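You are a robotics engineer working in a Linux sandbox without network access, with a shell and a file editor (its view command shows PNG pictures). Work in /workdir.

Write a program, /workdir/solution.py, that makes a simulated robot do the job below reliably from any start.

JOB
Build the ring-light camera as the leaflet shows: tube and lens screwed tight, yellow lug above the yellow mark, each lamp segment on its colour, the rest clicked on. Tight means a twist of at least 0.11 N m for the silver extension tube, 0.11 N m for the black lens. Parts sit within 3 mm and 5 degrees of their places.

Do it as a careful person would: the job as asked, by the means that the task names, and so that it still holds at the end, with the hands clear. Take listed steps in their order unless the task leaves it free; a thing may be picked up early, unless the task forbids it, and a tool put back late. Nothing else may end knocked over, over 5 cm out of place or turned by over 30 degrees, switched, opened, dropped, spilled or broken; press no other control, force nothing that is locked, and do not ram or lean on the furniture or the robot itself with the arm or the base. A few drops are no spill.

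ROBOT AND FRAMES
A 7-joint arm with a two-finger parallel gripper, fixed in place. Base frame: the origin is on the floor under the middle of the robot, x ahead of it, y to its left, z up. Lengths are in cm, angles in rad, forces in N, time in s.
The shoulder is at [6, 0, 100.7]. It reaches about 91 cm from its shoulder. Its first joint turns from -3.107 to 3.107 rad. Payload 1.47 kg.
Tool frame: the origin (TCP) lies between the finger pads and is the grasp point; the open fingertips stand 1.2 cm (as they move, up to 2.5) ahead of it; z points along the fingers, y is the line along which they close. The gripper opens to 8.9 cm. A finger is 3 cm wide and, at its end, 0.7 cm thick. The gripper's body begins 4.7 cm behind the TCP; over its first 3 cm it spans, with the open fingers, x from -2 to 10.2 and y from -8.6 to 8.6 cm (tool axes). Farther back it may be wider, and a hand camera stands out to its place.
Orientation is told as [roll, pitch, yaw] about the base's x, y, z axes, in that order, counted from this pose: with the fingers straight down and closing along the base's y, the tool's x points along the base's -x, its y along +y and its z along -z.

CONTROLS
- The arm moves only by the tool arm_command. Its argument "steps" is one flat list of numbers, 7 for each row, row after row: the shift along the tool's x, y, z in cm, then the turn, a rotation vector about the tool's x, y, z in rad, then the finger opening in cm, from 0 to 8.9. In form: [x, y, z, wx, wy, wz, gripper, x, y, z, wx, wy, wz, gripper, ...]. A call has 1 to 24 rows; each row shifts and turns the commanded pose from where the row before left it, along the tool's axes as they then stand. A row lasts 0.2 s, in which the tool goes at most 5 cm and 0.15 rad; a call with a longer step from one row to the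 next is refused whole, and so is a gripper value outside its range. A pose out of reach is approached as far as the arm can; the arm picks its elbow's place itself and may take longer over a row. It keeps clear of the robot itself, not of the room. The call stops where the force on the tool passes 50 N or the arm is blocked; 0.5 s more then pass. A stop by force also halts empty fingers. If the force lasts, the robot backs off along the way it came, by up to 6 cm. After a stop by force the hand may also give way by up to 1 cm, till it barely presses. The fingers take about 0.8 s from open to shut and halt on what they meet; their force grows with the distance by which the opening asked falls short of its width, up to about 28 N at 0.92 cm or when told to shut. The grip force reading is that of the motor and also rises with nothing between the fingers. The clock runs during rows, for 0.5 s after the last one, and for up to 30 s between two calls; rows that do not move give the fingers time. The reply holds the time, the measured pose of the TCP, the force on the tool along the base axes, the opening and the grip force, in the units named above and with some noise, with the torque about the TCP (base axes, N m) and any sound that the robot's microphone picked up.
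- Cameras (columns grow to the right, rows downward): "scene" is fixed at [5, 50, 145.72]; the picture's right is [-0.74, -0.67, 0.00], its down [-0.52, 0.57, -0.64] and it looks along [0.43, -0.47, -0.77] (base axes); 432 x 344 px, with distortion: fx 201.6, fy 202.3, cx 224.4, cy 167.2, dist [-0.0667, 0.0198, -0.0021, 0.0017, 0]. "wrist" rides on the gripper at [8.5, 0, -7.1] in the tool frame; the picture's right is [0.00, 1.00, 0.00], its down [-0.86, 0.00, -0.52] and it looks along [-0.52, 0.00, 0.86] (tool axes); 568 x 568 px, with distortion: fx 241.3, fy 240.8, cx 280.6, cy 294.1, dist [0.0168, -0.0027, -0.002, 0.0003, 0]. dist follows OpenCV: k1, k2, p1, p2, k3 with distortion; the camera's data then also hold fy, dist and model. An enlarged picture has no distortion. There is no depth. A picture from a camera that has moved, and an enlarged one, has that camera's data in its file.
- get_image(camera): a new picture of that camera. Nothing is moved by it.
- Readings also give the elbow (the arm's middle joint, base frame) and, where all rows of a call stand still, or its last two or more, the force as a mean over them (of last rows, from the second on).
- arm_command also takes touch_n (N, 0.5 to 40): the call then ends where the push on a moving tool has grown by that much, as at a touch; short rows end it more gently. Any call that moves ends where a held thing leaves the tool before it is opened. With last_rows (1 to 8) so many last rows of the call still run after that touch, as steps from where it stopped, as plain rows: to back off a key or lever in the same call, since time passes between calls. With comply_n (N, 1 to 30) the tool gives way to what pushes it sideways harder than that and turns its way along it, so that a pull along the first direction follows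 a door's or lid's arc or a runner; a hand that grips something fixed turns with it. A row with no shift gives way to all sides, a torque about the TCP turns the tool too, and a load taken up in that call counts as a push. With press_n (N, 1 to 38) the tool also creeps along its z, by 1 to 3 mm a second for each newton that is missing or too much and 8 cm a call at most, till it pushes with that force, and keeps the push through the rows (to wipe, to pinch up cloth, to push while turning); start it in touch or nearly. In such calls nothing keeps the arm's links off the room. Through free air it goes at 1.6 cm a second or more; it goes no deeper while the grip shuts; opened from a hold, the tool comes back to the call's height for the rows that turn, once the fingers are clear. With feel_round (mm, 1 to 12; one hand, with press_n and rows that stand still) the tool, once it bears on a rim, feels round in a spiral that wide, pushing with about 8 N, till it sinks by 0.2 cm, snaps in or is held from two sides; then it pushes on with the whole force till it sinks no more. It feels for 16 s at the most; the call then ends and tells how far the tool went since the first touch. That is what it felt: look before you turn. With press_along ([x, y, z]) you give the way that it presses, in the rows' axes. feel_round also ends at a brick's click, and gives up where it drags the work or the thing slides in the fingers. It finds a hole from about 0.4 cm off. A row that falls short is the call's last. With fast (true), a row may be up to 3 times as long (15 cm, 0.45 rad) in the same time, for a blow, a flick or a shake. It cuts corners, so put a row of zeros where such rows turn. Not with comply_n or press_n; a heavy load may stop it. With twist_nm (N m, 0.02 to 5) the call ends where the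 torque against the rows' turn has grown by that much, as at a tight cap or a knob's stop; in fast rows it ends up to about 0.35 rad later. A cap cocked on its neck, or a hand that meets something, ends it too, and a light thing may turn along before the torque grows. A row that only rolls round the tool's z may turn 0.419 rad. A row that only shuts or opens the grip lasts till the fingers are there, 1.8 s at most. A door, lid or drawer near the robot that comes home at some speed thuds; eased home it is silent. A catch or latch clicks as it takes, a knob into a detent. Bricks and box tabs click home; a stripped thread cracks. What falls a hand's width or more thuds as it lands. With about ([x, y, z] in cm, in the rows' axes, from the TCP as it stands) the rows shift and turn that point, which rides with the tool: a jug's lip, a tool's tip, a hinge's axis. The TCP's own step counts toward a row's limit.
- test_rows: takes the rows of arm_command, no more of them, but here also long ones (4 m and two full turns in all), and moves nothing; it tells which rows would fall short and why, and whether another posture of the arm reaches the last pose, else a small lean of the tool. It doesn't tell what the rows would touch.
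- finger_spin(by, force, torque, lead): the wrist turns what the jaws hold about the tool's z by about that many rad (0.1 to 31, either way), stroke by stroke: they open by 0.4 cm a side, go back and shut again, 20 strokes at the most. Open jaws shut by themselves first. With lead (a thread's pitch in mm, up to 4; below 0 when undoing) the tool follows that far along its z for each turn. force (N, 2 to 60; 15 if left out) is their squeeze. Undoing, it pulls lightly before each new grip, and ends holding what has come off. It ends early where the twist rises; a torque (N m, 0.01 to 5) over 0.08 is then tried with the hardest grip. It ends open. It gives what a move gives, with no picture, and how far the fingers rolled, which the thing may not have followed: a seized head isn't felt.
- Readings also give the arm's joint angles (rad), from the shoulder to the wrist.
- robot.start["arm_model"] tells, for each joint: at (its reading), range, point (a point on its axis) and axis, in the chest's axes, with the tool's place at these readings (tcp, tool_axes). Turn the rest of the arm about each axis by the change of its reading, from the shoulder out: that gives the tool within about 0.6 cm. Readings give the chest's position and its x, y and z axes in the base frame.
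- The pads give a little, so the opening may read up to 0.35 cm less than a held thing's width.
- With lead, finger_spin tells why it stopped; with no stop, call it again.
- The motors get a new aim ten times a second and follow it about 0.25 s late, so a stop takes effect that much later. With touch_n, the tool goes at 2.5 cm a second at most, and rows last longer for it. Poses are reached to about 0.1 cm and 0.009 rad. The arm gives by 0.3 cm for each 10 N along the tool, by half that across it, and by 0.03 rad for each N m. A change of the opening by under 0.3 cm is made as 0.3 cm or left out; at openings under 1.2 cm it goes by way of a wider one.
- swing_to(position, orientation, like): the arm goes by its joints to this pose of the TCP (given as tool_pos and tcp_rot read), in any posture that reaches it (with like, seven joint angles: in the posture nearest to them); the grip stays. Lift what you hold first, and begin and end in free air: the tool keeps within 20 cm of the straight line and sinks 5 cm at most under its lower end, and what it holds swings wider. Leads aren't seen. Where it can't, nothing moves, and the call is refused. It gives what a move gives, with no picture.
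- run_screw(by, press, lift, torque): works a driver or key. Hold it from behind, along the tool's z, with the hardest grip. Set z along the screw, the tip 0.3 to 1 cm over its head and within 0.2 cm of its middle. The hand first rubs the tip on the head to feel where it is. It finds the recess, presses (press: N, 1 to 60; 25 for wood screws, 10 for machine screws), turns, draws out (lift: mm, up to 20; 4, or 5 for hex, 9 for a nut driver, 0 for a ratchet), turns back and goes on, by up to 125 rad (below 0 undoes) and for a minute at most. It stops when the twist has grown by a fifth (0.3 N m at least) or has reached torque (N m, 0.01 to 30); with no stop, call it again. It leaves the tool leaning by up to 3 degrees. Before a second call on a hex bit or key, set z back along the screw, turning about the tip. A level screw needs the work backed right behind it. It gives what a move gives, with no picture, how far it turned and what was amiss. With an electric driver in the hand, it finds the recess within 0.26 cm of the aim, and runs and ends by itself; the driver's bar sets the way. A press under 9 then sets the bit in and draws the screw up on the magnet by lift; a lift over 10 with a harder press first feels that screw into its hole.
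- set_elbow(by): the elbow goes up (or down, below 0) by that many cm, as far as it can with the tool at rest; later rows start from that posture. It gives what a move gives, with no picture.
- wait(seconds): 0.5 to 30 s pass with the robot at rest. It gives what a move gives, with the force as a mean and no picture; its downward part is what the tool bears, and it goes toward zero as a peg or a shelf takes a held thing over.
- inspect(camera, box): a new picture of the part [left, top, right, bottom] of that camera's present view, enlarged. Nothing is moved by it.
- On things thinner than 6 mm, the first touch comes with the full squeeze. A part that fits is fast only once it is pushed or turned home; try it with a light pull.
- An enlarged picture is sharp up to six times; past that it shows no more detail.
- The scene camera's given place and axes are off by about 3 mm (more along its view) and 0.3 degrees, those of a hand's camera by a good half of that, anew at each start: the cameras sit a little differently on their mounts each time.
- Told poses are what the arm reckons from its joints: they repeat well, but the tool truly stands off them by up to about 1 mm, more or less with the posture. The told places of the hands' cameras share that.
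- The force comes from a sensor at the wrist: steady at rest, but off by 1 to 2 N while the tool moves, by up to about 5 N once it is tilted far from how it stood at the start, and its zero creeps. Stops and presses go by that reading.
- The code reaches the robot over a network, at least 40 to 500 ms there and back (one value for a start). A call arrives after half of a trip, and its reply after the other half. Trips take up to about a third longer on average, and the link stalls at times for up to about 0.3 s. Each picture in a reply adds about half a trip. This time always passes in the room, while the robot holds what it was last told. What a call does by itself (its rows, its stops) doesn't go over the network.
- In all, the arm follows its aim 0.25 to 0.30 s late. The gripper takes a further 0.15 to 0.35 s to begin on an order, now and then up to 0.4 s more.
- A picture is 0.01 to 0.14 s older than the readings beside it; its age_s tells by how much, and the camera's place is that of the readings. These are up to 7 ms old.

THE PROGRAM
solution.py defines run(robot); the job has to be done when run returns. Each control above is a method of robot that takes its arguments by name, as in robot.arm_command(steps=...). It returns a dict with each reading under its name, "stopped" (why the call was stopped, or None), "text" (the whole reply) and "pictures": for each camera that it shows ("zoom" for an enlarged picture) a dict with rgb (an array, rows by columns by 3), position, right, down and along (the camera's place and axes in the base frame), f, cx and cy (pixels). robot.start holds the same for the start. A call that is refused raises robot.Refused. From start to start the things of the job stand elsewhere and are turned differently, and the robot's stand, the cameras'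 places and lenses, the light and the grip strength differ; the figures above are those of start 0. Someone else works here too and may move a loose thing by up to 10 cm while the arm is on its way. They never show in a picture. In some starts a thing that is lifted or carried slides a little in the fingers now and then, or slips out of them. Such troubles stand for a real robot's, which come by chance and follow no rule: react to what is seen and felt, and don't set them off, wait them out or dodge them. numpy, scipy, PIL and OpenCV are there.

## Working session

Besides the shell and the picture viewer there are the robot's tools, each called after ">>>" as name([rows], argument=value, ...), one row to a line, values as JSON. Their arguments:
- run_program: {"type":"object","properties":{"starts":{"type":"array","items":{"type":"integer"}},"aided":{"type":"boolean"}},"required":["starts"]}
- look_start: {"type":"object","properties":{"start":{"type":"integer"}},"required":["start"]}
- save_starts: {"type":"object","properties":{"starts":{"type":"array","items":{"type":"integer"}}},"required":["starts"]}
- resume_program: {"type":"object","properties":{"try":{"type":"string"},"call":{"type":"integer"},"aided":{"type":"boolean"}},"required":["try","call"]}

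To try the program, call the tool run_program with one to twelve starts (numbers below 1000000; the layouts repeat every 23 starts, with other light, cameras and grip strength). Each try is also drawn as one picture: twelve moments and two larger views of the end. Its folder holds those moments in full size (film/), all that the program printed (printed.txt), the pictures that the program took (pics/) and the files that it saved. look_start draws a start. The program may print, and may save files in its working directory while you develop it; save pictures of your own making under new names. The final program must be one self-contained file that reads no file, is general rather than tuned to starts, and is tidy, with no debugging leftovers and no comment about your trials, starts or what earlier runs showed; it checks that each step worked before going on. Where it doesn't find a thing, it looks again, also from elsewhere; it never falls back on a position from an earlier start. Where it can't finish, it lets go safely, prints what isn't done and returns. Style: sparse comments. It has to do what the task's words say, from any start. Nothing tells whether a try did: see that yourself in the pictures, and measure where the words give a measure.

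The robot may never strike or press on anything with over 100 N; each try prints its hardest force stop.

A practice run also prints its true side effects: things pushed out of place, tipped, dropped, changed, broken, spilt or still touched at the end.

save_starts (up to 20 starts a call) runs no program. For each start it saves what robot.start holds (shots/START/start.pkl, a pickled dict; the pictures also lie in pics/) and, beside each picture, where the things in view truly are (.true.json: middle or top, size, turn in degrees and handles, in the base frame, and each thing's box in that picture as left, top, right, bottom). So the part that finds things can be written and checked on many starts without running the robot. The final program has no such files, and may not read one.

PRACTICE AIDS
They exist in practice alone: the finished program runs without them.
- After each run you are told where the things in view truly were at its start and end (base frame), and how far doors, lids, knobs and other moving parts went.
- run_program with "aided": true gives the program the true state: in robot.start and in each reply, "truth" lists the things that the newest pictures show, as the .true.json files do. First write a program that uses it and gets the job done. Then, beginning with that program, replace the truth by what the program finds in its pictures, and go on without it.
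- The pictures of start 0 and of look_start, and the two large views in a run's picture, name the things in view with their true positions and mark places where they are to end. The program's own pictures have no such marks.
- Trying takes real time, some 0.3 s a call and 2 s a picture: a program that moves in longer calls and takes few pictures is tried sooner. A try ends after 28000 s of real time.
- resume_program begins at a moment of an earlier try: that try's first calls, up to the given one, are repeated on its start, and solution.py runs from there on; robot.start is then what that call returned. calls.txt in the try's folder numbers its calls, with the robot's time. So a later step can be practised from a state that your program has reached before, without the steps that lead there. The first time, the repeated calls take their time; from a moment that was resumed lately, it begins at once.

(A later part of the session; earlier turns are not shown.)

View /tmp/a.png

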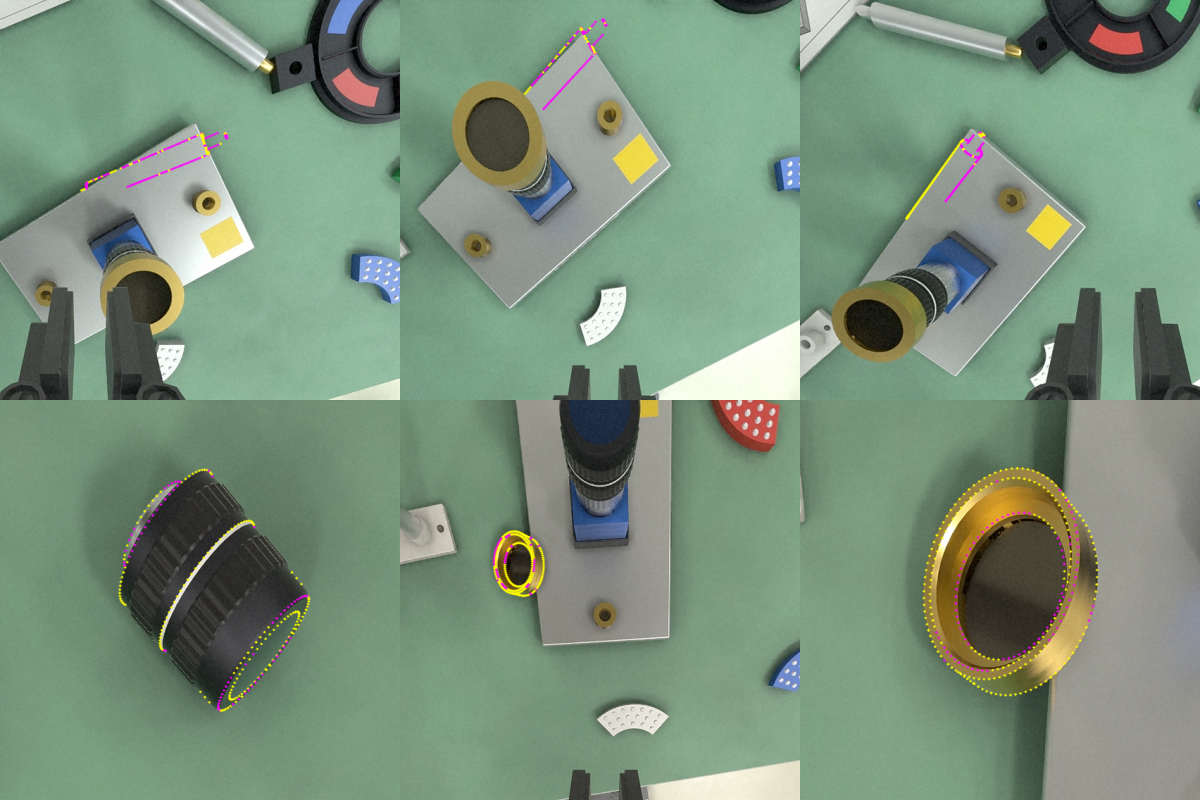

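```bash
cd /workdir && ls && ls src dev && wc -l src/* && cat src/a_geometry.py src/b_shapes.py src/c_parts.py
```

```text
__pycache__
dev
old
pics
runs
shots
solution.py
src
start0
dev:
a.png
b.png
build.sh
c.png
common.py
debug.py
dims.py
e1.py
e10.py
e11.py
e12.py
e2.py
e3.py
e4.py
e5.py
e6.py
e7.py
e8.py
e9.py
ed.py
exp2.py
exp_arm.py
hand.py
layouts.py
lg.sh
lib0.py
logmos.py
mock.py
mos.py
ov.py
pic.py
res.py
rl.sh
rv.py
stats.py
t1.py
t2.py
t3.py
t4.py
t5.py
t6.py
t7.py
t8.py
x1.py
x2.py
x3.py

src:
a_geometry.py
b_shapes.py
c_parts.py
d_fit.py
e_arm.py
f_space.py
g_worker.py
h_job.py
   78 src/a_geometry.py
  114 src/b_shapes.py
  164 src/c_parts.py
  307 src/d_fit.py
  207 src/e_arm.py
  234 src/f_space.py
  221 src/g_worker.py
  289 src/h_job.py
 1614 total
from collections import namedtuple
from functools import cached_property, lru_cache
from itertools import permutations, product

import cv2
import numpy as np
from scipy.spatial.transform import Rotation

PI = np.pi
UP = np.array([0.0, 0.0, 1.0])
DOWNWARD = np.diag([-1.0, 1.0, -1.0])


# ---------------------------------------------------------------- geometry (cm, rad)

def rotation(vector):
    return cv2.Rodrigues(np.array(vector, float))[0]


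def rotvec(matrix):
    return Rotation.from_matrix(matrix).as_rotvec()


def frame(place=(0, 0, 0), axes=None):
    out = np.eye(4)
    out[:3, 3] = place
    if axes is not None:
        out[:3, :3] = axes
    return out


def flat(x, y, z, yaw=0.0):
    return frame((x, y, z), rotation((0, 0, yaw)))


def inverse(pose):
    return frame(-pose[:3, :3].T @ pose[:3, 3], pose[:3, :3].T)


def carry(pose, points):
    return np.asarray(points, float) @ pose[:3, :3].T + pose[:3, 3]


def shifted(pose, by):
    return frame(pose[:3, 3] + by, pose[:3, :3])


def nudged(pose, six):
    """Shift and turn a pose in its own axes."""
    return pose @ frame(six[:3], rotation(six[3:]))


def wrap(angle, period=2 * PI):
    return (angle + period / 2) % period - period / 2


def yaw_of(pose):
    return np.arctan2(pose[1, 0], pose[0, 0])


def tilt_of(pose):
    return np.arccos(np.clip(pose[2, 2], -1, 1))


def length(vector):
    return np.linalg.norm(vector, axis=-1)


def unit(vector):
    return vector / np.maximum(length(vector), 1e-9)[..., None]


def level(angle):
    return np.array([np.cos(angle), np.sin(angle), 0.0])


def circle(count):
    return np.linspace(0, 2 * PI, count, endpoint=False)


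# ---------------------------------------------------------------- shapes

def spread(size):
    count = max(3, int(size / 0.16))
    return (np.arange(count) + 0.5) / count


def line(start, end):
    """An edge is rows of a point and the tangent there."""
    start, end = np.array(start, float), np.array(end, float)
    points = start + spread(length(end - start))[:, None] * (end - start)
    return np.hstack([points, np.tile(unit(end - start), (len(points), 1))])


def arc(r, z, x=0.0, first=-PI, last=PI):
    a = first + spread(max(r, 0.8) * (last - first)) * (last - first)
    return np.stack([x + r * np.cos(a), r * np.sin(a), 0 * a + z, -np.sin(a), np.cos(a), 0 * a], 1)


def rectangle(x0, x1, y0, y1, z):
    corners = [(x0, y0, z), (x1, y0, z), (x1, y1, z), (x0, y1, z)]
    return [line(corners[i - 1], corners[i]) for i in range(4)]


def sector(inner, outer, first, last, z, x=0.0):
    ends = [line((x, 0, z) + inner * level(a), (x, 0, z) + outer * level(a)) for a in (first, last)]
    return [arc(inner, z, x, first, last), arc(outer, z, x, first, last)] + ends


class Box:
    def __init__(self, x0, x1, y0, y1, z0=-9.0, z1=9.0):
        self.low, self.high = np.sort([[x0, y0, z0], [x1, y1, z1]], axis=0)

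    def gap(self, points):
        """Signed distance, below zero inside."""
        out = np.maximum(self.low - points, points - self.high)
        return length(np.maximum(out, 0)) + np.minimum(out.max(-1), 0)

    def rim(self, z):
        return rectangle(self.low[0], self.high[0], self.low[1], self.high[1], z)


class Ring:
    def __init__(self, inner, outer, z0=-9.0, z1=9.0, x=0.0, half_angle=None):
        self.inner, self.outer, self.x, self.half_angle = inner, outer, x, half_angle
        self.low, self.high = np.array([x - outer, -outer, z0]), np.array([x + outer, outer, z1])

    def gap(self, points):
        x, y, z = points[..., 0] - self.x, points[..., 1], points[..., 2]
        r = np.hypot(x, y)
        side = np.maximum(r - self.outer, self.inner - r) if self.inner else r - self.outer
        if self.half_angle:
            side = np.maximum(side, np.abs(y) * np.cos(self.half_angle) - x * np.sin(self.half_angle))
        tall = np.maximum(self.low[2] - z, z - self.high[2])
        return np.hypot(np.maximum(side, 0), np.maximum(tall, 0)) + np.minimum(np.maximum(side, tall), 0)

    def rim(self, z):
        if self.half_angle:
            return sector(self.inner, self.outer, -self.half_angle, self.half_angle, z, self.x)
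        return [arc(self.outer, z, self.x)]


class Shape:
    """Solids for sight lines and clearance; edges and barrels (radius, from z, to z) for fitting."""

    def __init__(self, solids, edges=(), barrels=()):
        self.solids, self.barrels = solids, barrels
        self.edges = np.vstack([np.zeros((0, 6)), *edges])
        self.skin = np.vstack([
            edge[::3, :3] for solid in solids
            for z in np.linspace(solid.low[2], solid.high[2], 2 + int((solid.high - solid.low)[2] / 2.5))
            for edge in solid.rim(z)])
        self.low, self.high = self.skin.min(0), self.skin.max(0)
        self.height, self.radius = self.high[2], length(self.skin[:, :2]).max()
        self.middle, self.size = self.height / 2 * UP, np.hypot(self.radius, self.height / 2)

    def gap(self, points):
        return np.min([solid.gap(points) for solid in self.solids], 0)

    def plan_gap(self, points):
        """The distance as seen from above."""
        return np.min([solid.gap(points * (1 - UP) + (solid.low + solid.high) * UP / 2) for solid in self.solids], 0)

    def contains(self, points):
        inside = ((points > self.low) & (points < self.high)).all(-1)
        inside[inside] = self.gap(points[inside]) < -0.012
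        return inside

    def outline(self, eye):
        rows = [self.edges]
        away, towards = np.hypot(eye[0], eye[1]), np.arctan2(eye[1], eye[0])
        for r, z0, z1 in self.barrels:
            if away > 1.5 * r:
                for a in (towards + np.arccos(r / away), towards - np.arccos(r / away)):
                    rows.append(line(r * level(a) + z0 * UP, r * level(a) + z1 * UP))
        return np.vstack(rows)

    @lru_cache(maxsize=2048)
    def facing(self, eye):
        """Some of the outline that the shape itself doesn't hide from the eye."""
        rows = self.outline(eye)
        rays = rows[:, None, :3] + unit(eye - rows[:, :3])[:, None] * np.geomspace(0.06, 6, 24)[:, None]
        rows = rows[~self.contains(rays).any(1)]
        return rows[::1 + len(rows) // 90]


def gap_from(bodies, points):
    return np.min([shape.gap(carry(inverse(pose), points)) for shape, pose in bodies], 0)


def heights(shape, pose):
    return carry(pose, shape.skin)[:, 2]


# ---------------------------------------------------------------- the kit; a part's origin is the middle of its foot

TABLE = 74.0
POST_X = 7.8
ARC_X, ARC_HALF = -3.93, np.radians(41.6)
POCKETS = np.radians([45, 135, 225, 315])
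PATCH_HALF = np.radians(25.2)
LED_ROWS, LED_HALF = [(3.56, 5), (4.31, 6), (5.06, 7)], np.radians(33)

BASE = Shape(
    [Box(-10, 10, -6, 6, 0, 1.5), Box(-9.9, 9.9, -5.9, 5.9, 0, 1.6), Box(-2.3, 2.3, -2.3, 2.3, 1.5, 2.6),
     Ring(0.42, 1, 1.5, 2.8, POST_X), Ring(0.42, 1, 1.5, 2.8, -POST_X)],
    rectangle(-9.97, 9.97, -5.97, 5.97, 1.54) + rectangle(6.3, 9.3, -4.9, -2.3, 1.61)
    + rectangle(-2.3, 2.3, -2.3, 2.3, 1.6) + rectangle(-2.3, 2.3, -2.3, 2.3, 2.6)
    + [arc(r, 2.8, x) for r in (0.525, 1.0) for x in (POST_X, -POST_X)])
CAMERA = Shape(
    [Box(-2, 2, -2, 2, 0, 3.6), Ring(0, 1.65, 3.5, 4.4)],
    rectangle(-2, 2, -2, 2, 3.6) + rectangle(-2, 2, -2, 2, 0.08) + [arc(1.65, 4.4), arc(1.365, 4.4)]
    + [line((x, y, 0.2), (x, y, 3.5)) for x in (-2, 2) for y in (-2, 2)])
TUBE = Shape(
    [Ring(1.285, 1.65, 0.4, 2.4), Ring(1.05, 1.26, 0, 0.5), Ring(1.1, 1.4, 0.4, 0.6)],
    [arc(1.65, 2.4), arc(1.365, 2.4), arc(1.65, 0.42), arc(1.26, 0.0), arc(1.09, 0.0)])
LENS = Shape(
    [Ring(0, 1.93, 0.45, 4.4), Ring(0, 1.8, 4.3, 4.6), Ring(0, 1.25, 0, 0.5)],
    [arc(1.45, 4.61), arc(1.95, 0.48), arc(1.88, 4.56), arc(1.975, 2.15), arc(1.26, 0.0), arc(1.07, 0.0)],
    [(1.95, 3.7, 4.3)])
FILTER = Shape(
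    [Ring(2.1, 2.3, 0, 1.2), Ring(1.645, 2.3, 0.6, 1.2), Ring(0, 2.3, 0.9, 1.2)],
    [arc(2.3, 1.2), arc(1.645, 1.2), arc(2.3, 0.0), arc(2.1, 0.0), arc(1.645, 0.6)], [(2.3, 0.1, 1.1)])
PILLAR = Shape(
    [Ring(0, 0.8, 1.1, 10.9), Ring(0, 0.4, 0, 12.1), Ring(0, 0.18, 12, 12.4)],
    [arc(0.8, 10.9), arc(0.8, 1.1)] * 3 + [arc(0.18, 12.4), arc(0.36, 0.0)],
    [(0.8, 1.3, 10.7), (0.4, 11, 12), (0.4, 0.2, 1)])
HOLDER = Shape([Box(-5, 5, -1.8, 1.8, 0, 0.4), Ring(0, 0.9, 0.3, 1.8, 2.5), Ring(0, 0.9, 0.3, 1.8, -2.5)],
               rectangle(-5, 5, -1.8, 1.8, 0.4))
HOUSING = Shape(
    [Ring(2.7, 6.28, 0, 0.4), Ring(5.7, 5.95, 0.3, 0.9), Ring(2.7, 2.92, 0.3, 0.9),
     Box(6.4, 9.2, -1.3, 1.3, 0, 1.2), Box(-9.2, -6.4, -1.3, 1.3, 0, 1.2),
     Box(6, 6.5, -1.3, 1.3, 0, 0.42), Box(-6.5, -6, -1.3, 1.3, 0, 0.42)],
    [edge for a in POCKETS for edge in sector(3.6, 5.0, a - PATCH_HALF, a + PATCH_HALF, 0.41)]
    + [arc(6.285, 0.0), arc(6.285, 0.4), arc(2.695, 0.0), arc(2.695, 0.9), arc(0.465, 1.2, POST_X)]
    + rectangle(6.4, 9.2, -1.3, 1.3, 1.19) + rectangle(-9.2, -6.4, -1.3, 1.3, 1.19))
SEGMENT = Shape(
    [Ring(3.07, 5.54, 0, 1.0, ARC_X, ARC_HALF)],
    sector(3.07, 5.54, -ARC_HALF, ARC_HALF, 1.0, ARC_X) + sector(3.07, 5.54, -ARC_HALF, ARC_HALF, 0.07, ARC_X)
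    + [arc(0.227, 1.0, ARC_X)[3::6] + np.r_[r * level(a), 0, 0, 0]
       for r, count in LED_ROWS for a in np.linspace(-LED_HALF, LED_HALF, count)])
DIFFUSER = Shape(
    [Ring(2.69, 6.28, 0.66, 1.7), Ring(6.0, 6.28, 0, 0.7)],
    [arc(6.285, 1.7), arc(2.69, 1.7), arc(6.285, 0.0), arc(2.69, 0.66)])

# Where the fingers close, where the camera's side points, the band of heights that the pads cover,
# and whether the part can be fitted from this grip.
Grip = namedtuple("Grip", "x y heading width low high fits", defaults=[True])

# How a part rests on the bench: its paints from above, their height, the turn after which they repeat, its grips,
# and its attitudes, in ranks from the best to the worst.
Rest = namedtuple("Rest", "paints height period grips lies", defaults=[[[np.eye(3)]]])


def lies(sides):
    """Upright, on one of its sides, upside down."""
    return [[rotation(pitch * level(a - PI / 2)) for a in circle(count)]
            for pitch, count in ((0, 1), (PI / 2, sides), (PI, 1))]


def round_grips(width, low, high, count=12):
    return [Grip(0, 0, a, width, low, high) for a in circle(count)]


def wall_grips(middle, width, low, high, degrees, x=0.0):
    return [Grip(x + middle * np.cos(a), middle * np.sin(a), a + side, width, low, high)
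            for a in np.radians(degrees) for side in (-PI / 2, PI / 2)]


class Part:
    """Its place is told in the frame of its support: another part, the arm or, with none, the room.
    A part that is astray may lie anywhere near that place, and any way up."""

    def __init__(self, name, shape, rest, support=None, place=None):
        self.name, self.shape, self.rest = name, shape, rest
        self.support, self.place, self.astray = support, place, False

    @property
    def pose(self):
        if self.support is None:
            return self.place
        return None if self.support.pose is None else self.support.pose @ self.place

    @property
    def middle(self):
        return carry(self.pose, self.shape.middle)

    @property
    def stack(self):
        """The part and those under it."""
        return [self] + getattr(self.support, "stack", [])

    def put(self, pose, support=None):
        self.support, self.place = support, pose if support is None else inverse(support.pose) @ pose

    def attitudes(self):
        """All the ways in which it may lie, close enough together for an edge fit to go on from one."""
        step = np.clip(0.9 / max(self.shape.radius, 0.6 * self.shape.height), 0.13, 0.3)
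        steepest = PI if sum(map(len, self.rest.lies)) > 1 else 0.6
        return [rotation(pitch * level(a)) @ rotation(spin * UP)
                for pitch in np.linspace(0, steepest, 2 * round(steepest / step / 2) + 1)
                for a in circle(1 + round(2 * PI * np.sin(pitch) / step))
                for spin in np.arange(0, self.rest.period or step, step)]

    def settle(self, pose):
        """Take on a pose that was seen, less the noise in what can't be told from it."""
        middle, axis = carry(pose, self.shape.middle), pose[:3, 2]
        if tilt_of(pose) < 0.06:
            pose = flat(*middle - self.shape.middle, yaw_of(pose))
        elif not self.rest.period:
            pose = nudged(flat(*pose[:3, 3], np.arctan2(axis[1], axis[0])), (0, 0, 0, 0, tilt_of(pose), 0))
        self.astray = tilt_of(pose) > 0.01 or pose[2, 3] > TABLE + 0.3
        self.put(pose if self.astray else shifted(pose, (TABLE - pose[2, 3]) * UP))


def lamp_segment(colour):
    end_grips = [Grip(0.21, 0, heading, 7.36, 0.2, 1.0, False) for heading in np.radians([-10, 10, 170, 190])]
    return Part(f"{colour} lamp segment", SEGMENT, Rest(
        {colour: [Ring(3.07, 5.54, x=ARC_X, half_angle=ARC_HALF)]}, 0.9, 2 * PI,
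        wall_grips(4.11, 2.87, 0.38, 1.0, [0], ARC_X) + end_grips, lies(1)))


class Kit:
    def __init__(self):
        self.base = Part("base", BASE, Rest(
            {"grey": [Box(-10, 10, -6, 6)], "yellow": [Box(6.3, 9.3, -4.9, -2.3)], "dark": [Box(-2.3, 2.3, -2.3, 2.3)]},
            1.7, 2 * PI, round_grips(4.6, 1.8, 2.6, 4)))
        self.camera = Part("camera", CAMERA, Rest(
            {"blue": [Box(-2.1, 2.1, -2.1, 2.1)], "any": [Ring(0, 1.8)], "dark": [Ring(0, 1.1)]},
            3.9, PI / 2, round_grips(4.0, 1.5, 3.6, 4), lies(4)))
        self.tube = Part("extension tube", TUBE, Rest(
            {"grey": [Ring(0, 1.65)], "any": [Ring(0, 1.3)], "dark": [Ring(0, 0.9)]},
            2.4, 0, round_grips(3.3, 0.8, 2.4), lies(12)))
        self.lens = Part("lens", LENS, Rest(
            {"black": [Ring(0, 1.95)]}, 4.0, 0, round_grips(3.9, 1.8, 4.3), lies(12)))
        self.filter = Part("filter", FILTER, Rest(
            {"yellow": [Ring(0, 2.3)], "dark": [Ring(0, 1.65)]}, 1.2, 0, round_grips(4.6, 0.2, 1.2), lies(12)))
        self.holder = Part("pillar holder", HOLDER, Rest({"grey": [Box(-5, 5, -1.8, 1.8)]}, 0.4, PI, []))
        self.pillars = [Part(f"{which} pillar", PILLAR, Rest({}, 10.9, 0, round_grips(1.6, 7.2, 10.2), lies(12)[1:2]),
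                             self.holder, flat(x, 0, 0.7)) for which, x in (("first", -2.5), ("second", 2.5))]
        self.housing = Part("ring housing", HOUSING, Rest(
            {"dark": [Ring(2.7, 6.28), Box(-9.2, -6, -1.3, 1.3)], "any": [Ring(3.4, 5.2)],
             "yellow": [Box(6.3, 9.2, -1.3, 1.3)]},
            0.9, 2 * PI, wall_grips(4.26, 4.0, 0.16, 0.9, [a + b for a in range(40, 141, 10) for b in (0, 180)])))
        self.segments = {colour: lamp_segment(colour) for colour in ("white", "blue", "red", "green")}
        self.diffuser = Part("diffuser", DIFFUSER, Rest(
            {"white": [Ring(0, 6.28)], "any": [Ring(0, 2.7)], "mat": [Ring(0, 1.8)]},
            1.6, 0, wall_grips(4.26, 4.0, 0.5, 1.7, range(0, 360, 30))))
        self.parts = [self.base, self.housing, self.diffuser, self.filter, self.camera, *self.segments.values(),
                      self.lens, self.holder, self.tube, *self.pillars]

    def bodies(self, *without):
        return [(part.shape, part.pose) for part in self.parts if part.pose is not None and part not in without]

    def on_bench(self):
        return [part for part in self.parts if part.support is None and not part.astray]
```

```bash
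cd /workdir && cat src/d_fit.py src/e_arm.py
```

```text
# ---------------------------------------------------------------- pictures

SIGHT_STEPS = np.concatenate([np.arange(0.06, 1.5, 0.1), np.arange(1.5, 16, 0.3), -np.arange(3, 15, 0.4)])
DIRECTIONS = 12
MAT_COLOUR = np.array([81, 116, 93], np.float32)

# Ranges of red less green and of blue less green (as shares of the brightness), and of the brightness.
PAINTS = {
    "mat": (-0.38, -0.18, -0.29, -0.09, 40, 150),
    "green": (-9, -0.36, -9, -0.2, 100, 999),
    "grey": (-0.18, 0.12, -0.12, 0.12, 65, 999),
    "white": (-0.11, 0.11, -0.11, 0.11, 160, 999),
    "dark": (-9, 9, -9, 9, -99, 68),
    "black": (-9, 9, -9, 9, -99, 45),
    "blue": (-9, 0.05, 0.16, 9, 50, 999),
    "red": (0.22, 9, -0.2, 0.2, 70, 999),
    "yellow": (-0.05, 0.35, -9, -0.2, 50, 999),
}


def sample(image, uv):
    """Bilinear values at any array of pixel places."""
    flat_uv = uv.reshape(-1, 2).astype(np.float32)
    count = len(flat_uv)
    out = cv2.remap(image, np.resize(flat_uv, (count // 512 + 1, 512, 2)), None, cv2.INTER_LINEAR)
    return out.reshape(-1, *image.shape[2:])[:count].reshape(*uv.shape[:-1], *image.shape[2:])


def between(value, low, high, softness):
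    return np.clip(np.minimum(value - low, high - value) / softness + 0.5, 0, 1)


class View:
    """An undistorted picture, with the pose of its camera and the bodies that may hide things in it."""

    def __init__(self, picture, pose, blockers=()):
        self.rgb = picture["rgb"].astype(np.float32)
        self.f, self.middle = picture["f"], np.array([picture["cx"], picture["cy"]])
        self.pose, self.blockers = pose, list(blockers)
        self.bench_scale = self.f / (pose[2, 3] - TABLE)
        self.slopes, self.charts = {}, {}

    def project(self, points):
        local = carry(inverse(self.pose), points)
        return self.f * local[..., :2] / np.maximum(local[..., 2:], 0.1) + self.middle

    def scale_at(self, point):
        return self.f / max(carry(inverse(self.pose), point)[2], 1.0)

    def frames(self, uv, border=4):
        return ((uv >= border) & (uv < np.array(self.rgb.shape[1::-1]) - border)).all(-1)

    def sees(self, points, bodies=()):
        to_eye = self.pose[:3, 3] - points
        shares = SIGHT_STEPS / length(to_eye)[:, None] % 1
        rays = points[:, None] + to_eye[:, None] * shares[..., None]
        clear = self.frames(self.project(points))
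        for shape, pose in [*self.blockers, *bodies]:
            clear[clear] = ~shape.contains(carry(inverse(pose), rays[clear])).any(1)
        return clear

    @cached_property
    def balanced(self):
        """The picture with light and colour cast evened out against the green mat."""
        rgb = cv2.GaussianBlur(self.rgb, (0, 0), max(0.7, 0.08 * self.bench_scale))
        r, g, b = cv2.split(rgb)
        mat = (g > 1.15 * r) & (g > 1.12 * b) & (g > 40)
        if mat.mean() < 0.02:
            return rgb
        rgb *= MAT_COLOUR / np.median(rgb[mat], 0)
        light = cv2.blur(mat * (rgb[..., 1] / MAT_COLOUR[1] - 1), (121, 121))
        return rgb / (1 + light / (cv2.blur(mat.astype(np.float32), (121, 121)) + 0.1))[..., None]

    @cached_property
    def paints(self):
        r, g, b = cv2.split(self.balanced)
        bright = self.balanced.max(2)
        redness, blueness = (r - g) / (bright + 8), (b - g) / (bright + 8)
        shares = {name: between(redness, *limits[:2], 0.06) * between(blueness, *limits[2:4], 0.06)
                  * between(bright, *limits[4:], 20) for name, limits in PAINTS.items()}
        speck = np.ones((int(0.55 * self.bench_scale) | 1,) * 2, np.uint8)
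        return {name: cv2.morphologyEx(share, cv2.MORPH_CLOSE, speck) for name, share in shares.items()}

    def edge_strength(self, uv, normal, blur):
        """Colour slope across an edge, less what runs along it."""
        blur = 2 ** (round(2 * np.log2(max(blur, 1.0))) / 2)
        if blur not in self.slopes:
            soft = cv2.GaussianBlur(self.rgb, (0, 0), blur)
            self.slopes[blur] = [cv2.Sobel(soft, cv2.CV_32F, i, 1 - i, scale=blur / 8) for i in (1, 0)]
        gx, gy = (sample(slope, uv) for slope in self.slopes[blur])
        nx, ny = normal[..., :1].astype(np.float32), normal[..., 1:].astype(np.float32)
        return np.maximum(length(gx * nx + gy * ny) - 1.5 * length(gx * ny - gy * nx), 0)

    def edge_chart(self, pitch):
        """For each direction, how near an edge is, in cells of so many pixels; busy places count less."""
        if pitch not in self.charts:
            uv = np.stack(np.meshgrid(*(np.arange(0, side, pitch / 2) for side in self.rgb.shape[1::-1])), -1)
            strengths = [self.edge_strength(uv, level(a / 2)[:2], pitch / 4) for a in circle(DIRECTIONS)]
            near = np.array([cv2.GaussianBlur(cv2.dilate(each ** 2 / (each ** 2 + 9), np.ones((4, 4))), (0, 0), 1.3)
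                             for each in strengths])[:, ::2, ::2]
            self.charts[pitch] = np.pad(near - 0.6 * near.mean(0), [(0, 0), (0, 80), (0, 80)])
        return self.charts[pitch]

    def oddness(self, size):
        """How many edges lie round each pixel, with those on known parts counting little."""
        pitch = 3.0
        edges = self.edge_chart(pitch).max(0)
        weight = np.ones_like(edges)
        for shape, pose in self.blockers[1:]:
            corners = self.project(carry(pose, shape.skin)) / pitch
            cv2.fillConvexPoly(weight, cv2.convexHull(corners.clip(-2000, 2000).astype(np.int32)), 0.2)
        edges = cv2.GaussianBlur(edges ** 2 * cv2.erode(weight, np.ones((7, 7))), (0, 0), size * self.bench_scale / pitch)
        return cv2.resize(edges, None, fx=pitch, fy=pitch)

    def edges_of(self, shape, pose):
        rows = shape.outline(carry(inverse(pose), self.pose[:3, 3]))
        return rows[self.sees(carry(pose, rows[:, :3]), [(shape, pose)])]

    def trace(self, rows, pose):
        uv = self.project(carry(pose, rows[:, :3]))
        tangent = unit(self.project(carry(pose, rows[:, :3] + 0.01 * rows[:, 3:])) - uv)
        return uv, tangent[:, ::-1] * [1, -1]

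    def nearest_edges(self, uv, normal, reach):
        """How far along each normal the likeliest edge lies; NaN where there is none."""
        step = max(0.5, reach / 10)
        offsets = np.arange(-int(2 * reach / step) - 2, int(2 * reach / step) + 3) * step
        strength = self.edge_strength(uv[:, None] + offsets[:, None] * normal[:, None], normal[:, None], reach / 4)
        before, here, after = strength[:, :-2], strength[:, 1:-1], strength[:, 2:]
        peak = (here > before) & (here >= after) & (here > 1.3)
        merit = peak * here / (here + 8) * np.exp(-0.5 * (offsets[1:-1] / reach) ** 2)
        best = np.arange(len(uv)), merit.argmax(1)
        bend = np.minimum(before[best] + after[best] - 2 * here[best], -1e-6)
        found = offsets[1:-1][best[1]] + step * 0.5 * (before[best] - after[best]) / bend
        return np.where(merit[best] > 0, found, np.nan), here[best]


# ---------------------------------------------------------------- finding parts by their paints

CELL = 0.3


def ground_grid(middle, half, z, cell=CELL):
    steps = np.arange(-round(half / cell), round(half / cell) + 1) * cell
    x, y = np.meshgrid(middle[0] + steps, middle[1] + steps)
    return np.stack([x, y, np.full_like(x, z)], -1)


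class Overhead:
    """Several views laid over one square of the bench; the steepest view of a place counts most."""

    def __init__(self, views, middle, half):
        self.views, self.grid = views, ground_grid(middle, half, TABLE)
        self.taken = np.zeros(self.grid.shape[:2], bool)
        coarse = ground_grid(middle, half, TABLE + 2, half / 30).reshape(-1, 3)
        merits = [view.sees(coarse) * unit(view.pose[:3, 3] - coarse)[:, 2] ** 3 for view in views]
        self.weights = [cv2.resize(merit.reshape(61, 61), self.taken.shape) ** 4 + 1e-9 for merit in merits]

    def rule_out(self, shape, pose):
        self.taken |= shape.plan_gap(carry(inverse(pose), self.grid)) < 0.4

    def layers(self, paint, height):
        return [sample(view.paints[paint], view.project(self.grid + height * UP)) for view in self.views]

    def search(self, rest):
        """The likeliest pose of a thing with these paints and the mat around it, and how well it matches."""
        names = [name for name in rest.paints if name != "any"]
        maps = [np.where(self.taken, 0.8 * (name == "mat"), np.average(self.layers(name, rest.height), 0, self.weights))
                for name in names + ["mat"]]
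        size = max(length(np.maximum(-solid.low, solid.high)[:2]) for each in rest.paints.values() for solid in each)
        patch = ground_grid((0, 0), size + 1.5, 0)
        best = (np.eye(4), -1.0)
        for yaw in np.arange(0, rest.period or 0.01, np.radians(7.5)):
            local = carry(flat(0, 0, 0, -yaw), patch)
            gaps = {name: np.min([solid.gap(local) for solid in solids], 0) for name, solids in rest.paints.items()}
            outside = np.min(list(gaps.values()), 0)
            painted = np.select([gap < 0 for gap in gaps.values()][::-1], list(gaps)[::-1], "")
            masks = [painted == name for name in names] + [(outside > 0.3) & (outside < 1.3)]
            shares = [cv2.filter2D(layer.astype(np.float32), -1, mask / mask.sum(), borderType=cv2.BORDER_CONSTANT)
                      for layer, mask in zip(maps, masks)]
            score = np.prod(np.maximum(shares[:-1], 0), 0) ** (1 / len(names)) * shares[-1] ** 2
            if score.max() > best[1]:
                best = flat(*self.grid.reshape(-1, 3)[score.argmax()], yaw), score.max()
        return best


# ---------------------------------------------------------------- fitting edges

def robust_step(jacobian, offsets, strength, reach, value, slack):
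    """One Gauss-Newton step; slack is how far each unknown is expected to lie from zero."""
    found = ~np.isnan(offsets)
    jacobian, offsets, strength = jacobian[found], offsets[found], strength[found]
    weight = strength / (strength + 5) / (1 + (2 * offsets / reach) ** 2) / reach ** 2
    normal = jacobian.T @ (jacobian * weight[:, None]) + np.diag(slack ** -2.0)
    return value + np.linalg.solve(normal, jacobian.T @ (weight * offsets) - value / slack ** 2)


def fit_edges(views, shape, pose_in, slack, reach):
    """Find the values for which pose_in(view, values) meets the edges, and the share of the outline that does."""
    slack, values = np.maximum(slack, 1e-6), np.zeros(len(slack))
    widest = reach * views[0].scale_at(carry(pose_in(views[0], values), shape.middle))
    for turn, pixels in enumerate([*np.geomspace(max(widest, 2.5), 1.5, 8), 1.5]):
        if turn % 5 == 0:
            seen = [view.edges_of(shape, pose_in(view, values)) for view in views]
            if sum(map(len, seen)) < 12:
                return values, 0.0
        terms = []
        for view, rows in zip(views, seen):
            uv, normal = view.trace(rows, pose_in(view, values))
            moved = [view.project(carry(pose_in(view, values + step), rows[:, :3]))
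                     for step in 1e-4 * np.eye(len(slack))]
            terms.append((((moved - uv) * normal).sum(2).T * 1e4, *view.nearest_edges(uv, normal, pixels)))
        jacobian, offsets, strength = (np.concatenate(term) for term in zip(*terms))
        values = robust_step(jacobian, offsets, strength, pixels, values, slack)
    return values, float(np.mean(np.abs(np.nan_to_num(offsets, nan=9)) < 1.3))


def refine(views, shape, pose, slack, reach=0.2, pivot=None):
    """Fit a pose; the slack is given in the pivot's frame, which is the part's own unless told."""
    pivot = pose if pivot is None else pivot
    offset = inverse(pivot) @ pose
    six, share = fit_edges(views, shape, lambda view, values: nudged(pivot, values) @ offset, slack, reach)
    return nudged(pivot, six) @ offset, share


def sweep(views, shape, attitudes, places):
    """Each attitude with the shape's middle at the place where its outline meets most edges; the best come first."""
    centre, scores = places.mean(0), np.zeros((len(attitudes), len(places)), np.float32)
    poses = [frame(centre - axes @ shape.middle, axes) for axes in attitudes]
    for view in views:
        pitch, origin = np.ceil(0.3 * view.scale_at(centre)) / 2, view.project(centre)
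        chart = view.edge_chart(pitch)
        strides = [1, chart.shape[2]]
        cells, back = np.unique(np.rint(view.project(places) / pitch).astype(int) @ strides, return_inverse=True)
        for score, pose in zip(scores, poses):
            eye = carry(inverse(pose), view.pose[:3, 3])
            uv, normal = view.trace(shape.facing(tuple(np.round(eye / 4) * 4)), pose)
            layers = np.rint(np.arctan2(normal[:, 1], normal[:, 0]) / PI * DIRECTIONS).astype(int) % DIRECTIONS
            offsets = np.rint((uv - origin) / pitch).astype(int) @ strides + layers * chart[0].size
            score += chart.take(offsets[:, None] + cells, mode="clip").mean(0)[back]
    return [shifted(poses[i], places[scores[i].argmax()] - centre) for i in np.argsort(-scores.max(1))]


def hunt(view, shape, pose, slack, roam, pivot):
    """Fit from the expected pose and, where that is doubtful, from the best guesses within roam of it."""
    expected = best = refine([view], shape, pose, slack, 0.25, pivot)
    for scatter in np.random.default_rng(0).uniform(-1, 1, (2, 3000, 6)) * [[[1]], [[0.35]]] * roam:
        if best[1] < 0.8:
            attitudes = [rotation(pivot[:3, :3] @ turn) @ pose[:3, :3] for turn in scatter[:120, 3:]]
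            guesses = sweep([view], shape, attitudes, carry(pose, shape.middle) + scatter[:, :3] @ pivot[:3, :3].T)
            fits = [refine([view], shape, guesses[i], slack, 0.25, pivot) for i in (0, 1, 3, 7, 15, 30)]
            best = max([best, *fits], key=lambda fit: fit[1])
            pose = best[0]
    return best if best[1] > expected[1] + 0.07 else expected


def evidence(views, shape, pose, bodies):
    """How many points of the outline meet edges that aren't those of other bodies, and how many points show."""
    met = shown = 0
    for view in views:
        close, _ = refine([view], shape, pose, [0.03] * 3 + [0.01] * 3, 0.1)
        rows = view.edges_of(shape, close)
        offsets, _ = view.nearest_edges(*view.trace(rows, close), 1.5)
        met += np.sum((np.abs(offsets) < 1.3) & (gap_from(bodies, carry(pose, rows[:, :3])) > 0.12))
        shown += len(rows)
    return met * (heights(shape, pose).min() > TABLE - 0.35), shown


def recognise(views, part, centre, bodies):
    """The likeliest pose of a part that lies any way up near the centre, and the share of its outline that says so."""
    shape, steps = part.shape, np.arange(-3, 3.1, 0.3)
    places = centre + np.array(list(product(steps, repeat=3)))
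    places = places[(length(places - centre) < 3.3) & (places[:, 2] > TABLE + 0.3) & (gap_from(bodies, places) > 0)]
    guesses, fits = {}, []
    for guess in sweep(views, shape, part.attitudes(), places):
        guesses.setdefault(tuple(np.round(2 * guess[:3, 2])), guess)
    guesses = list(guesses.values())[:8]
    guesses += [nudged(guess, (0, 0, shape.height, PI, 0, 0)) for guess in guesses[:2]]
    for guess in guesses:
        slack = [0.4, 0.4, 0.4, 0.2, 0.2, min(part.rest.period, 0.2)]
        pose, _ = refine(views, shape, guess, slack, 0.35, guess @ frame(shape.middle))
        met, shown = evidence(views, shape, pose, bodies)
        fits.append((met - 0.5 * shown, pose, met / (shown + 20)))
    return max(fits, key=lambda fit: fit[0])[1:]


def suspects(views, part, point, bodies):
    """Places round a point where something unknown may lie, the oddest first."""
    places = np.vstack([ground_grid(point, 14, z, 1).reshape(-1, 3) for z in TABLE + np.arange(1, 17)])
    gaps = gap_from(bodies, places)
    places = places[(gaps > 0) & (np.minimum(gaps, places[:, 2] - TABLE) < 3.1)]
    promise = np.min([sample(view.oddness(0.5 + 0.5 * part.shape.radius), view.project(places)) for view in views], 0)
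    for _ in range(10):
        yield point
        promise[length(places - point) < 3.5] = 0
        point = places[promise.argmax()]


def mount_error(views, shape, pose):
    """How the camera sits off its told place, from views of one part from several sides."""
    def pose_in(view, values):
        return view.pose @ inverse(nudged(view.pose, values[6:])) @ nudged(pose, values[:6])

    values, share = fit_edges(views, shape, pose_in, [0.5, 0.5, 0, 0, 0, 0.05] + [0.3] * 3 + [0.006] * 3, 0.5)
    return nudged(np.eye(4), values[6:]), nudged(pose, values[:6]), share


# ---------------------------------------------------------------- the arm

SHOULDER = np.array([6.0, 0.0, 100.7])
LINKS = np.array([[0, 0, 0], [0, 0, 0], [0, 0, 0], [5.25, 0, 29.3], [-7.75, 0, 34.25], [0, 0, 0], [-7.6, 0, 0]])
HAND_LENGTH = 24.68
UPPER_ARM, FOREARM, WRIST_OFFSET = length(LINKS[[3, 4, 6]])
JOINT_STIFFNESS = np.array([1500, 1500, 1000, 1000, 1000, 800, 800]) * 100.0
LEAST_SPARE, ROLL_LIMIT = 0.7, 2.85
STILL = np.zeros(6)


def posture(tool):
    """Elbow-up joint angles for a tool pose, and the reach that is left over."""
    z = tool[:3, 2]
    upper_bend, fore_bend = np.arctan2(np.abs(LINKS[3:5, 0]), LINKS[3:5, 2])
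    fore = unit((tool[:3, 3] - SHOULDER) * [1, 1, 0])
    for _ in range(5):
        out = unit(fore - (fore @ z) * z)
        wrist = tool[:3, 3] - HAND_LENGTH * z - WRIST_OFFSET * out - SHOULDER
        span = np.clip(length(wrist), 8, UPPER_ARM + FOREARM - 1e-3)
        q1 = np.arctan2(wrist[1], wrist[0])
        q2 = (np.arctan2(np.hypot(*wrist[:2]), wrist[2]) - upper_bend
              - np.arccos((span ** 2 + UPPER_ARM ** 2 - FOREARM ** 2) / (2 * span * UPPER_ARM)))
        q4 = np.arccos((span ** 2 - UPPER_ARM ** 2 - FOREARM ** 2) / (2 * UPPER_ARM * FOREARM)) + upper_bend + fore_bend
        fore = np.array([np.cos(q1) * np.sin(q2 + q4), np.sin(q1) * np.sin(q2 + q4), np.cos(q2 + q4)])
    elbow_axis, wrist_axis = np.array([-np.sin(q1), np.cos(q1), 0]), unit(np.cross(fore, z))
    q5 = np.arctan2(np.cross(elbow_axis, wrist_axis) @ fore, elbow_axis @ wrist_axis)
    q7 = np.arctan2(-out @ tool[:3, 1], out @ tool[:3, 0])
    return np.array([q1, q2, 0, q4, q5, np.arccos(fore @ z), q7]), UPPER_ARM + FOREARM - length(wrist)


def joint_frames(angles):
    """The frames of the seven joints, then that of the tool."""
    frames, pose = [], frame(SHOULDER)
    for i, (link, angle) in enumerate(zip(LINKS, angles)):
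        pose = pose @ frame(link, rotation(angle * np.eye(3)[2 - i % 2]))
        frames.append(pose)
    return frames + [pose @ flat(0, 0, HAND_LENGTH, PI)]


def compliance(angles):
    """How the tool gives (cm, rad) under a load (N, N cm) at the TCP, in base axes."""
    *joints, tool = joint_frames(angles)
    axes = np.array([joint[:3, 2 - i % 2] for i, joint in enumerate(joints)])
    jacobian = np.hstack([np.cross(axes, [tool[:3, 3] - joint[:3, 3] for joint in joints]), axes]).T
    give = np.diag([0.015] * 3 + [0.0003] * 3)
    give[:3, :3] += 0.015 * np.outer(tool[:3, 2], tool[:3, 2])
    return give + jacobian / JOINT_STIFFNESS @ jacobian.T


def fingertip(opening):
    """How far the fingertips stand ahead of the TCP."""
    return np.sqrt(5.5 ** 2 - (opening / 2 - 0.9) ** 2) - 3.0


@lru_cache(maxsize=64)
def hand_shape(opening, with_camera=True):
    tip, half = fingertip(opening), opening / 2
    boxes = [Box(-2.3, 3, -5.3, 5.3, -8, -4.5), Box(-5.8, 3.8, -5.2, 5.2, -20, -7.9)]
    for side in (-1, 1):
        boxes += [Box(-1.55, 1.55, side * (half - 0.03), side * (half + 0.75), tip - 1.2, tip + 0.03),
                  Box(-1.55, 1.55, side * (half - 0.03), side * (half + 1.45), tip - 4.4, tip - 1.05),
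                  Box(-1.6, 1.6, side * min(half, 3), side * (half + 3), -5, tip - 3.9),
                  Box(-0.8, 0.8, side * half, side * (5.4 + 0.72 * half), -9, tip - 5.3)]
    return Shape(boxes + [Box(3, 10.7, -1.3, 1.3, -13, -6.4)] * with_camera)


def tool_axes(heading, lean=0.0):
    """Fingers down, the camera's side towards the heading, the fingers leaning that way too."""
    return rotation((0, 0, heading + PI)) @ DOWNWARD @ rotation((0, lean, 0))


def bearing(point):
    return np.arctan2(point[1] - SHOULDER[1], point[0] - SHOULDER[0])


def reach_to(points):
    return length((points - SHOULDER)[..., :2])


def within_reach(tool):
    inward = -level(bearing(tool[:3, 3]))
    poses = (shifted(tool, distance * inward) for distance in np.arange(0, 60, 0.2))
    return next((pose for pose in poses if posture(pose)[1] > LEAST_SPARE), tool)


class Setback(Exception):
    """Something that another attempt may get past."""


class Misfit(Setback):
    """A part has to be taken up and placed anew."""


class Lost(Exception):
    """Something that ends the job."""


class Arm:
    def __init__(self, robot):
        self.robot = robot
        self.grip = 8.9
        self.least_opening = 0.0
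        self.snaps = self.pops = 0
        self.rest_load = np.zeros(6)
        self.read(robot.start)

    def read(self, reply):
        self.pose = frame(reply["tool_pos"], Rotation.from_euler("xyz", reply["tcp_rot"]).as_matrix() @ DOWNWARD)
        self.angles = np.array(reply["joint angles"])
        self.opening = reply["opening"]
        force = reply.get("mean force", reply["force"])
        self.load = np.r_[force, 100 * np.array(reply["wrist_torque"])] - self.rest_load
        self.snaps += str(reply.get("heard")).count("snap")
        self.pops += str(reply.get("heard")).count("pop")
        if self.least_opening and self.opening < self.least_opening:
            self.least_opening = 0.0
            raise Setback("it slipped out of the fingers")
        return reply["stopped"]

    def rows(self, rows, **options):
        steps = [float(value) for row in rows for value in (*row, self.grip)]
        return self.read(self.robot.arm_command(steps=steps, **options))

    def tare(self):
        self.rows([STILL] * 3)
        self.rest_load, self.load = self.rest_load + self.load, np.zeros(6)

    def fingers(self, opening):
        self.grip = opening
        self.rows([STILL] * 2)

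    def swing(self, goal, like=None):
        return self.read(self.robot.swing_to(
            position=goal[:3, 3].tolist(), like=(posture(goal)[0] if like is None else like).tolist(),
            orientation=Rotation.from_matrix(goal[:3, :3] @ DOWNWARD).as_euler("xyz").tolist()))

    def roll(self, tcp, angle):
        """Turn the upright tool by the last joint; rows would share the turn out and make the TCP wander."""
        self.swing(frame(tcp, tool_axes(yaw_of(self.pose) - angle)), self.angles + angle * np.eye(7)[6])

    def way_to(self, goal):
        """Shift and turn to the goal, in base axes."""
        return np.r_[goal[:3, 3] - self.pose[:3, 3], rotvec(goal[:3, :3] @ self.pose[:3, :3].T)]

    def step(self, way, pace=2.5, rest=0, **options):
        shift, turn = self.pose[:3, :3].T @ way[:3], self.pose[:3, :3].T @ way[3:]
        count = int(np.clip(np.ceil(max(length(shift) / pace, length(turn) / 0.1)), 1, 24 - rest))
        rows = [np.r_[rotation(-turn * i / count) @ shift, turn] / count for i in range(count)]
        return self.rows(rows + [STILL] * rest, **options)

    def glide(self, goal, **options):
        way = self.way_to(goal)
        return self.step(way, **options) if length(way[:3]) > 0.15 or length(way[3:]) > 0.015 else None

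    def rise(self, height, **options):
        return self.step(np.r_[height * UP, 0, 0, 0], **options)

    def trim(self, goal, point=(0, 0, 0), within=0.06, tries=4):
        """Bring a point that rides with the tool over its place; the joints move in steps, so try aims close by."""
        dither = np.random.default_rng(0)
        aim, wanted = np.zeros(6), []
        for attempt in range(tries):
            way = self.way_to(goal)
            miss = carry(goal, point) - carry(self.pose, point)
            if length(miss[:2]) < within * (1 + attempt / 12) and abs(miss[2]) < 0.12 and length(way[3:]) < 0.009:
                return
            wanted.append(aim + way)
            new = np.mean(wanted, 0) + (attempt > 0) * dither.uniform(-1, 1, 6) * [0.02, 0.02, 0.07, 0.003, 0.003, 0]
            self.step(new - aim)
            aim = new

    def bear(self, force, point, advance=0.0):
        """Push straight down on a point (base frame), cancelling the sideways spring of the arm."""
        wanted = np.r_[force * UP, np.cross(point - self.pose[:3, 3], force * UP)]
        way = compliance(self.angles) @ (self.load - wanted)
        self.step(way - np.r_[advance * UP, 0, 0, 0], pace=0.2, rest=3)


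def told_pose(picture):
    axes = np.stack([picture["right"], picture["down"], picture["along"]], 1)
    return frame(picture["position"], Rotation.from_matrix(axes).as_matrix())


class Eye:
    """The camera on the hand."""

    def __init__(self, arm):
        picture = arm.robot.start["pictures"]["wrist"]
        self.arm, self.error = arm, np.eye(4)
        self.mounted = View(picture, inverse(arm.pose) @ told_pose(picture))

    def look(self, bodies=(), point=None, radius=None):
        """The whole view, or the part of it that shows a ball round the point."""
        arm, size = self.arm, np.array(self.mounted.rgb.shape[1::-1])
        arm.rows([STILL])
        box = [0, 0, *size]
        if point is not None:
            local = carry(inverse(arm.pose), point)
            half = int(np.clip(radius * self.mounted.scale_at(local), size.min() / 12, size.min() / 2))
            middle = np.clip(self.mounted.project(local), half, size - half).astype(int)
            box = [*(middle - half), *(middle + half)]
        picture = arm.robot.inspect(camera="wrist", box=[int(side) for side in box])["pictures"]["zoom"]
        hand = hand_shape(round(arm.opening, 1), False), arm.pose
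        return View(picture, told_pose(picture) @ self.error, [hand, *bodies])
```

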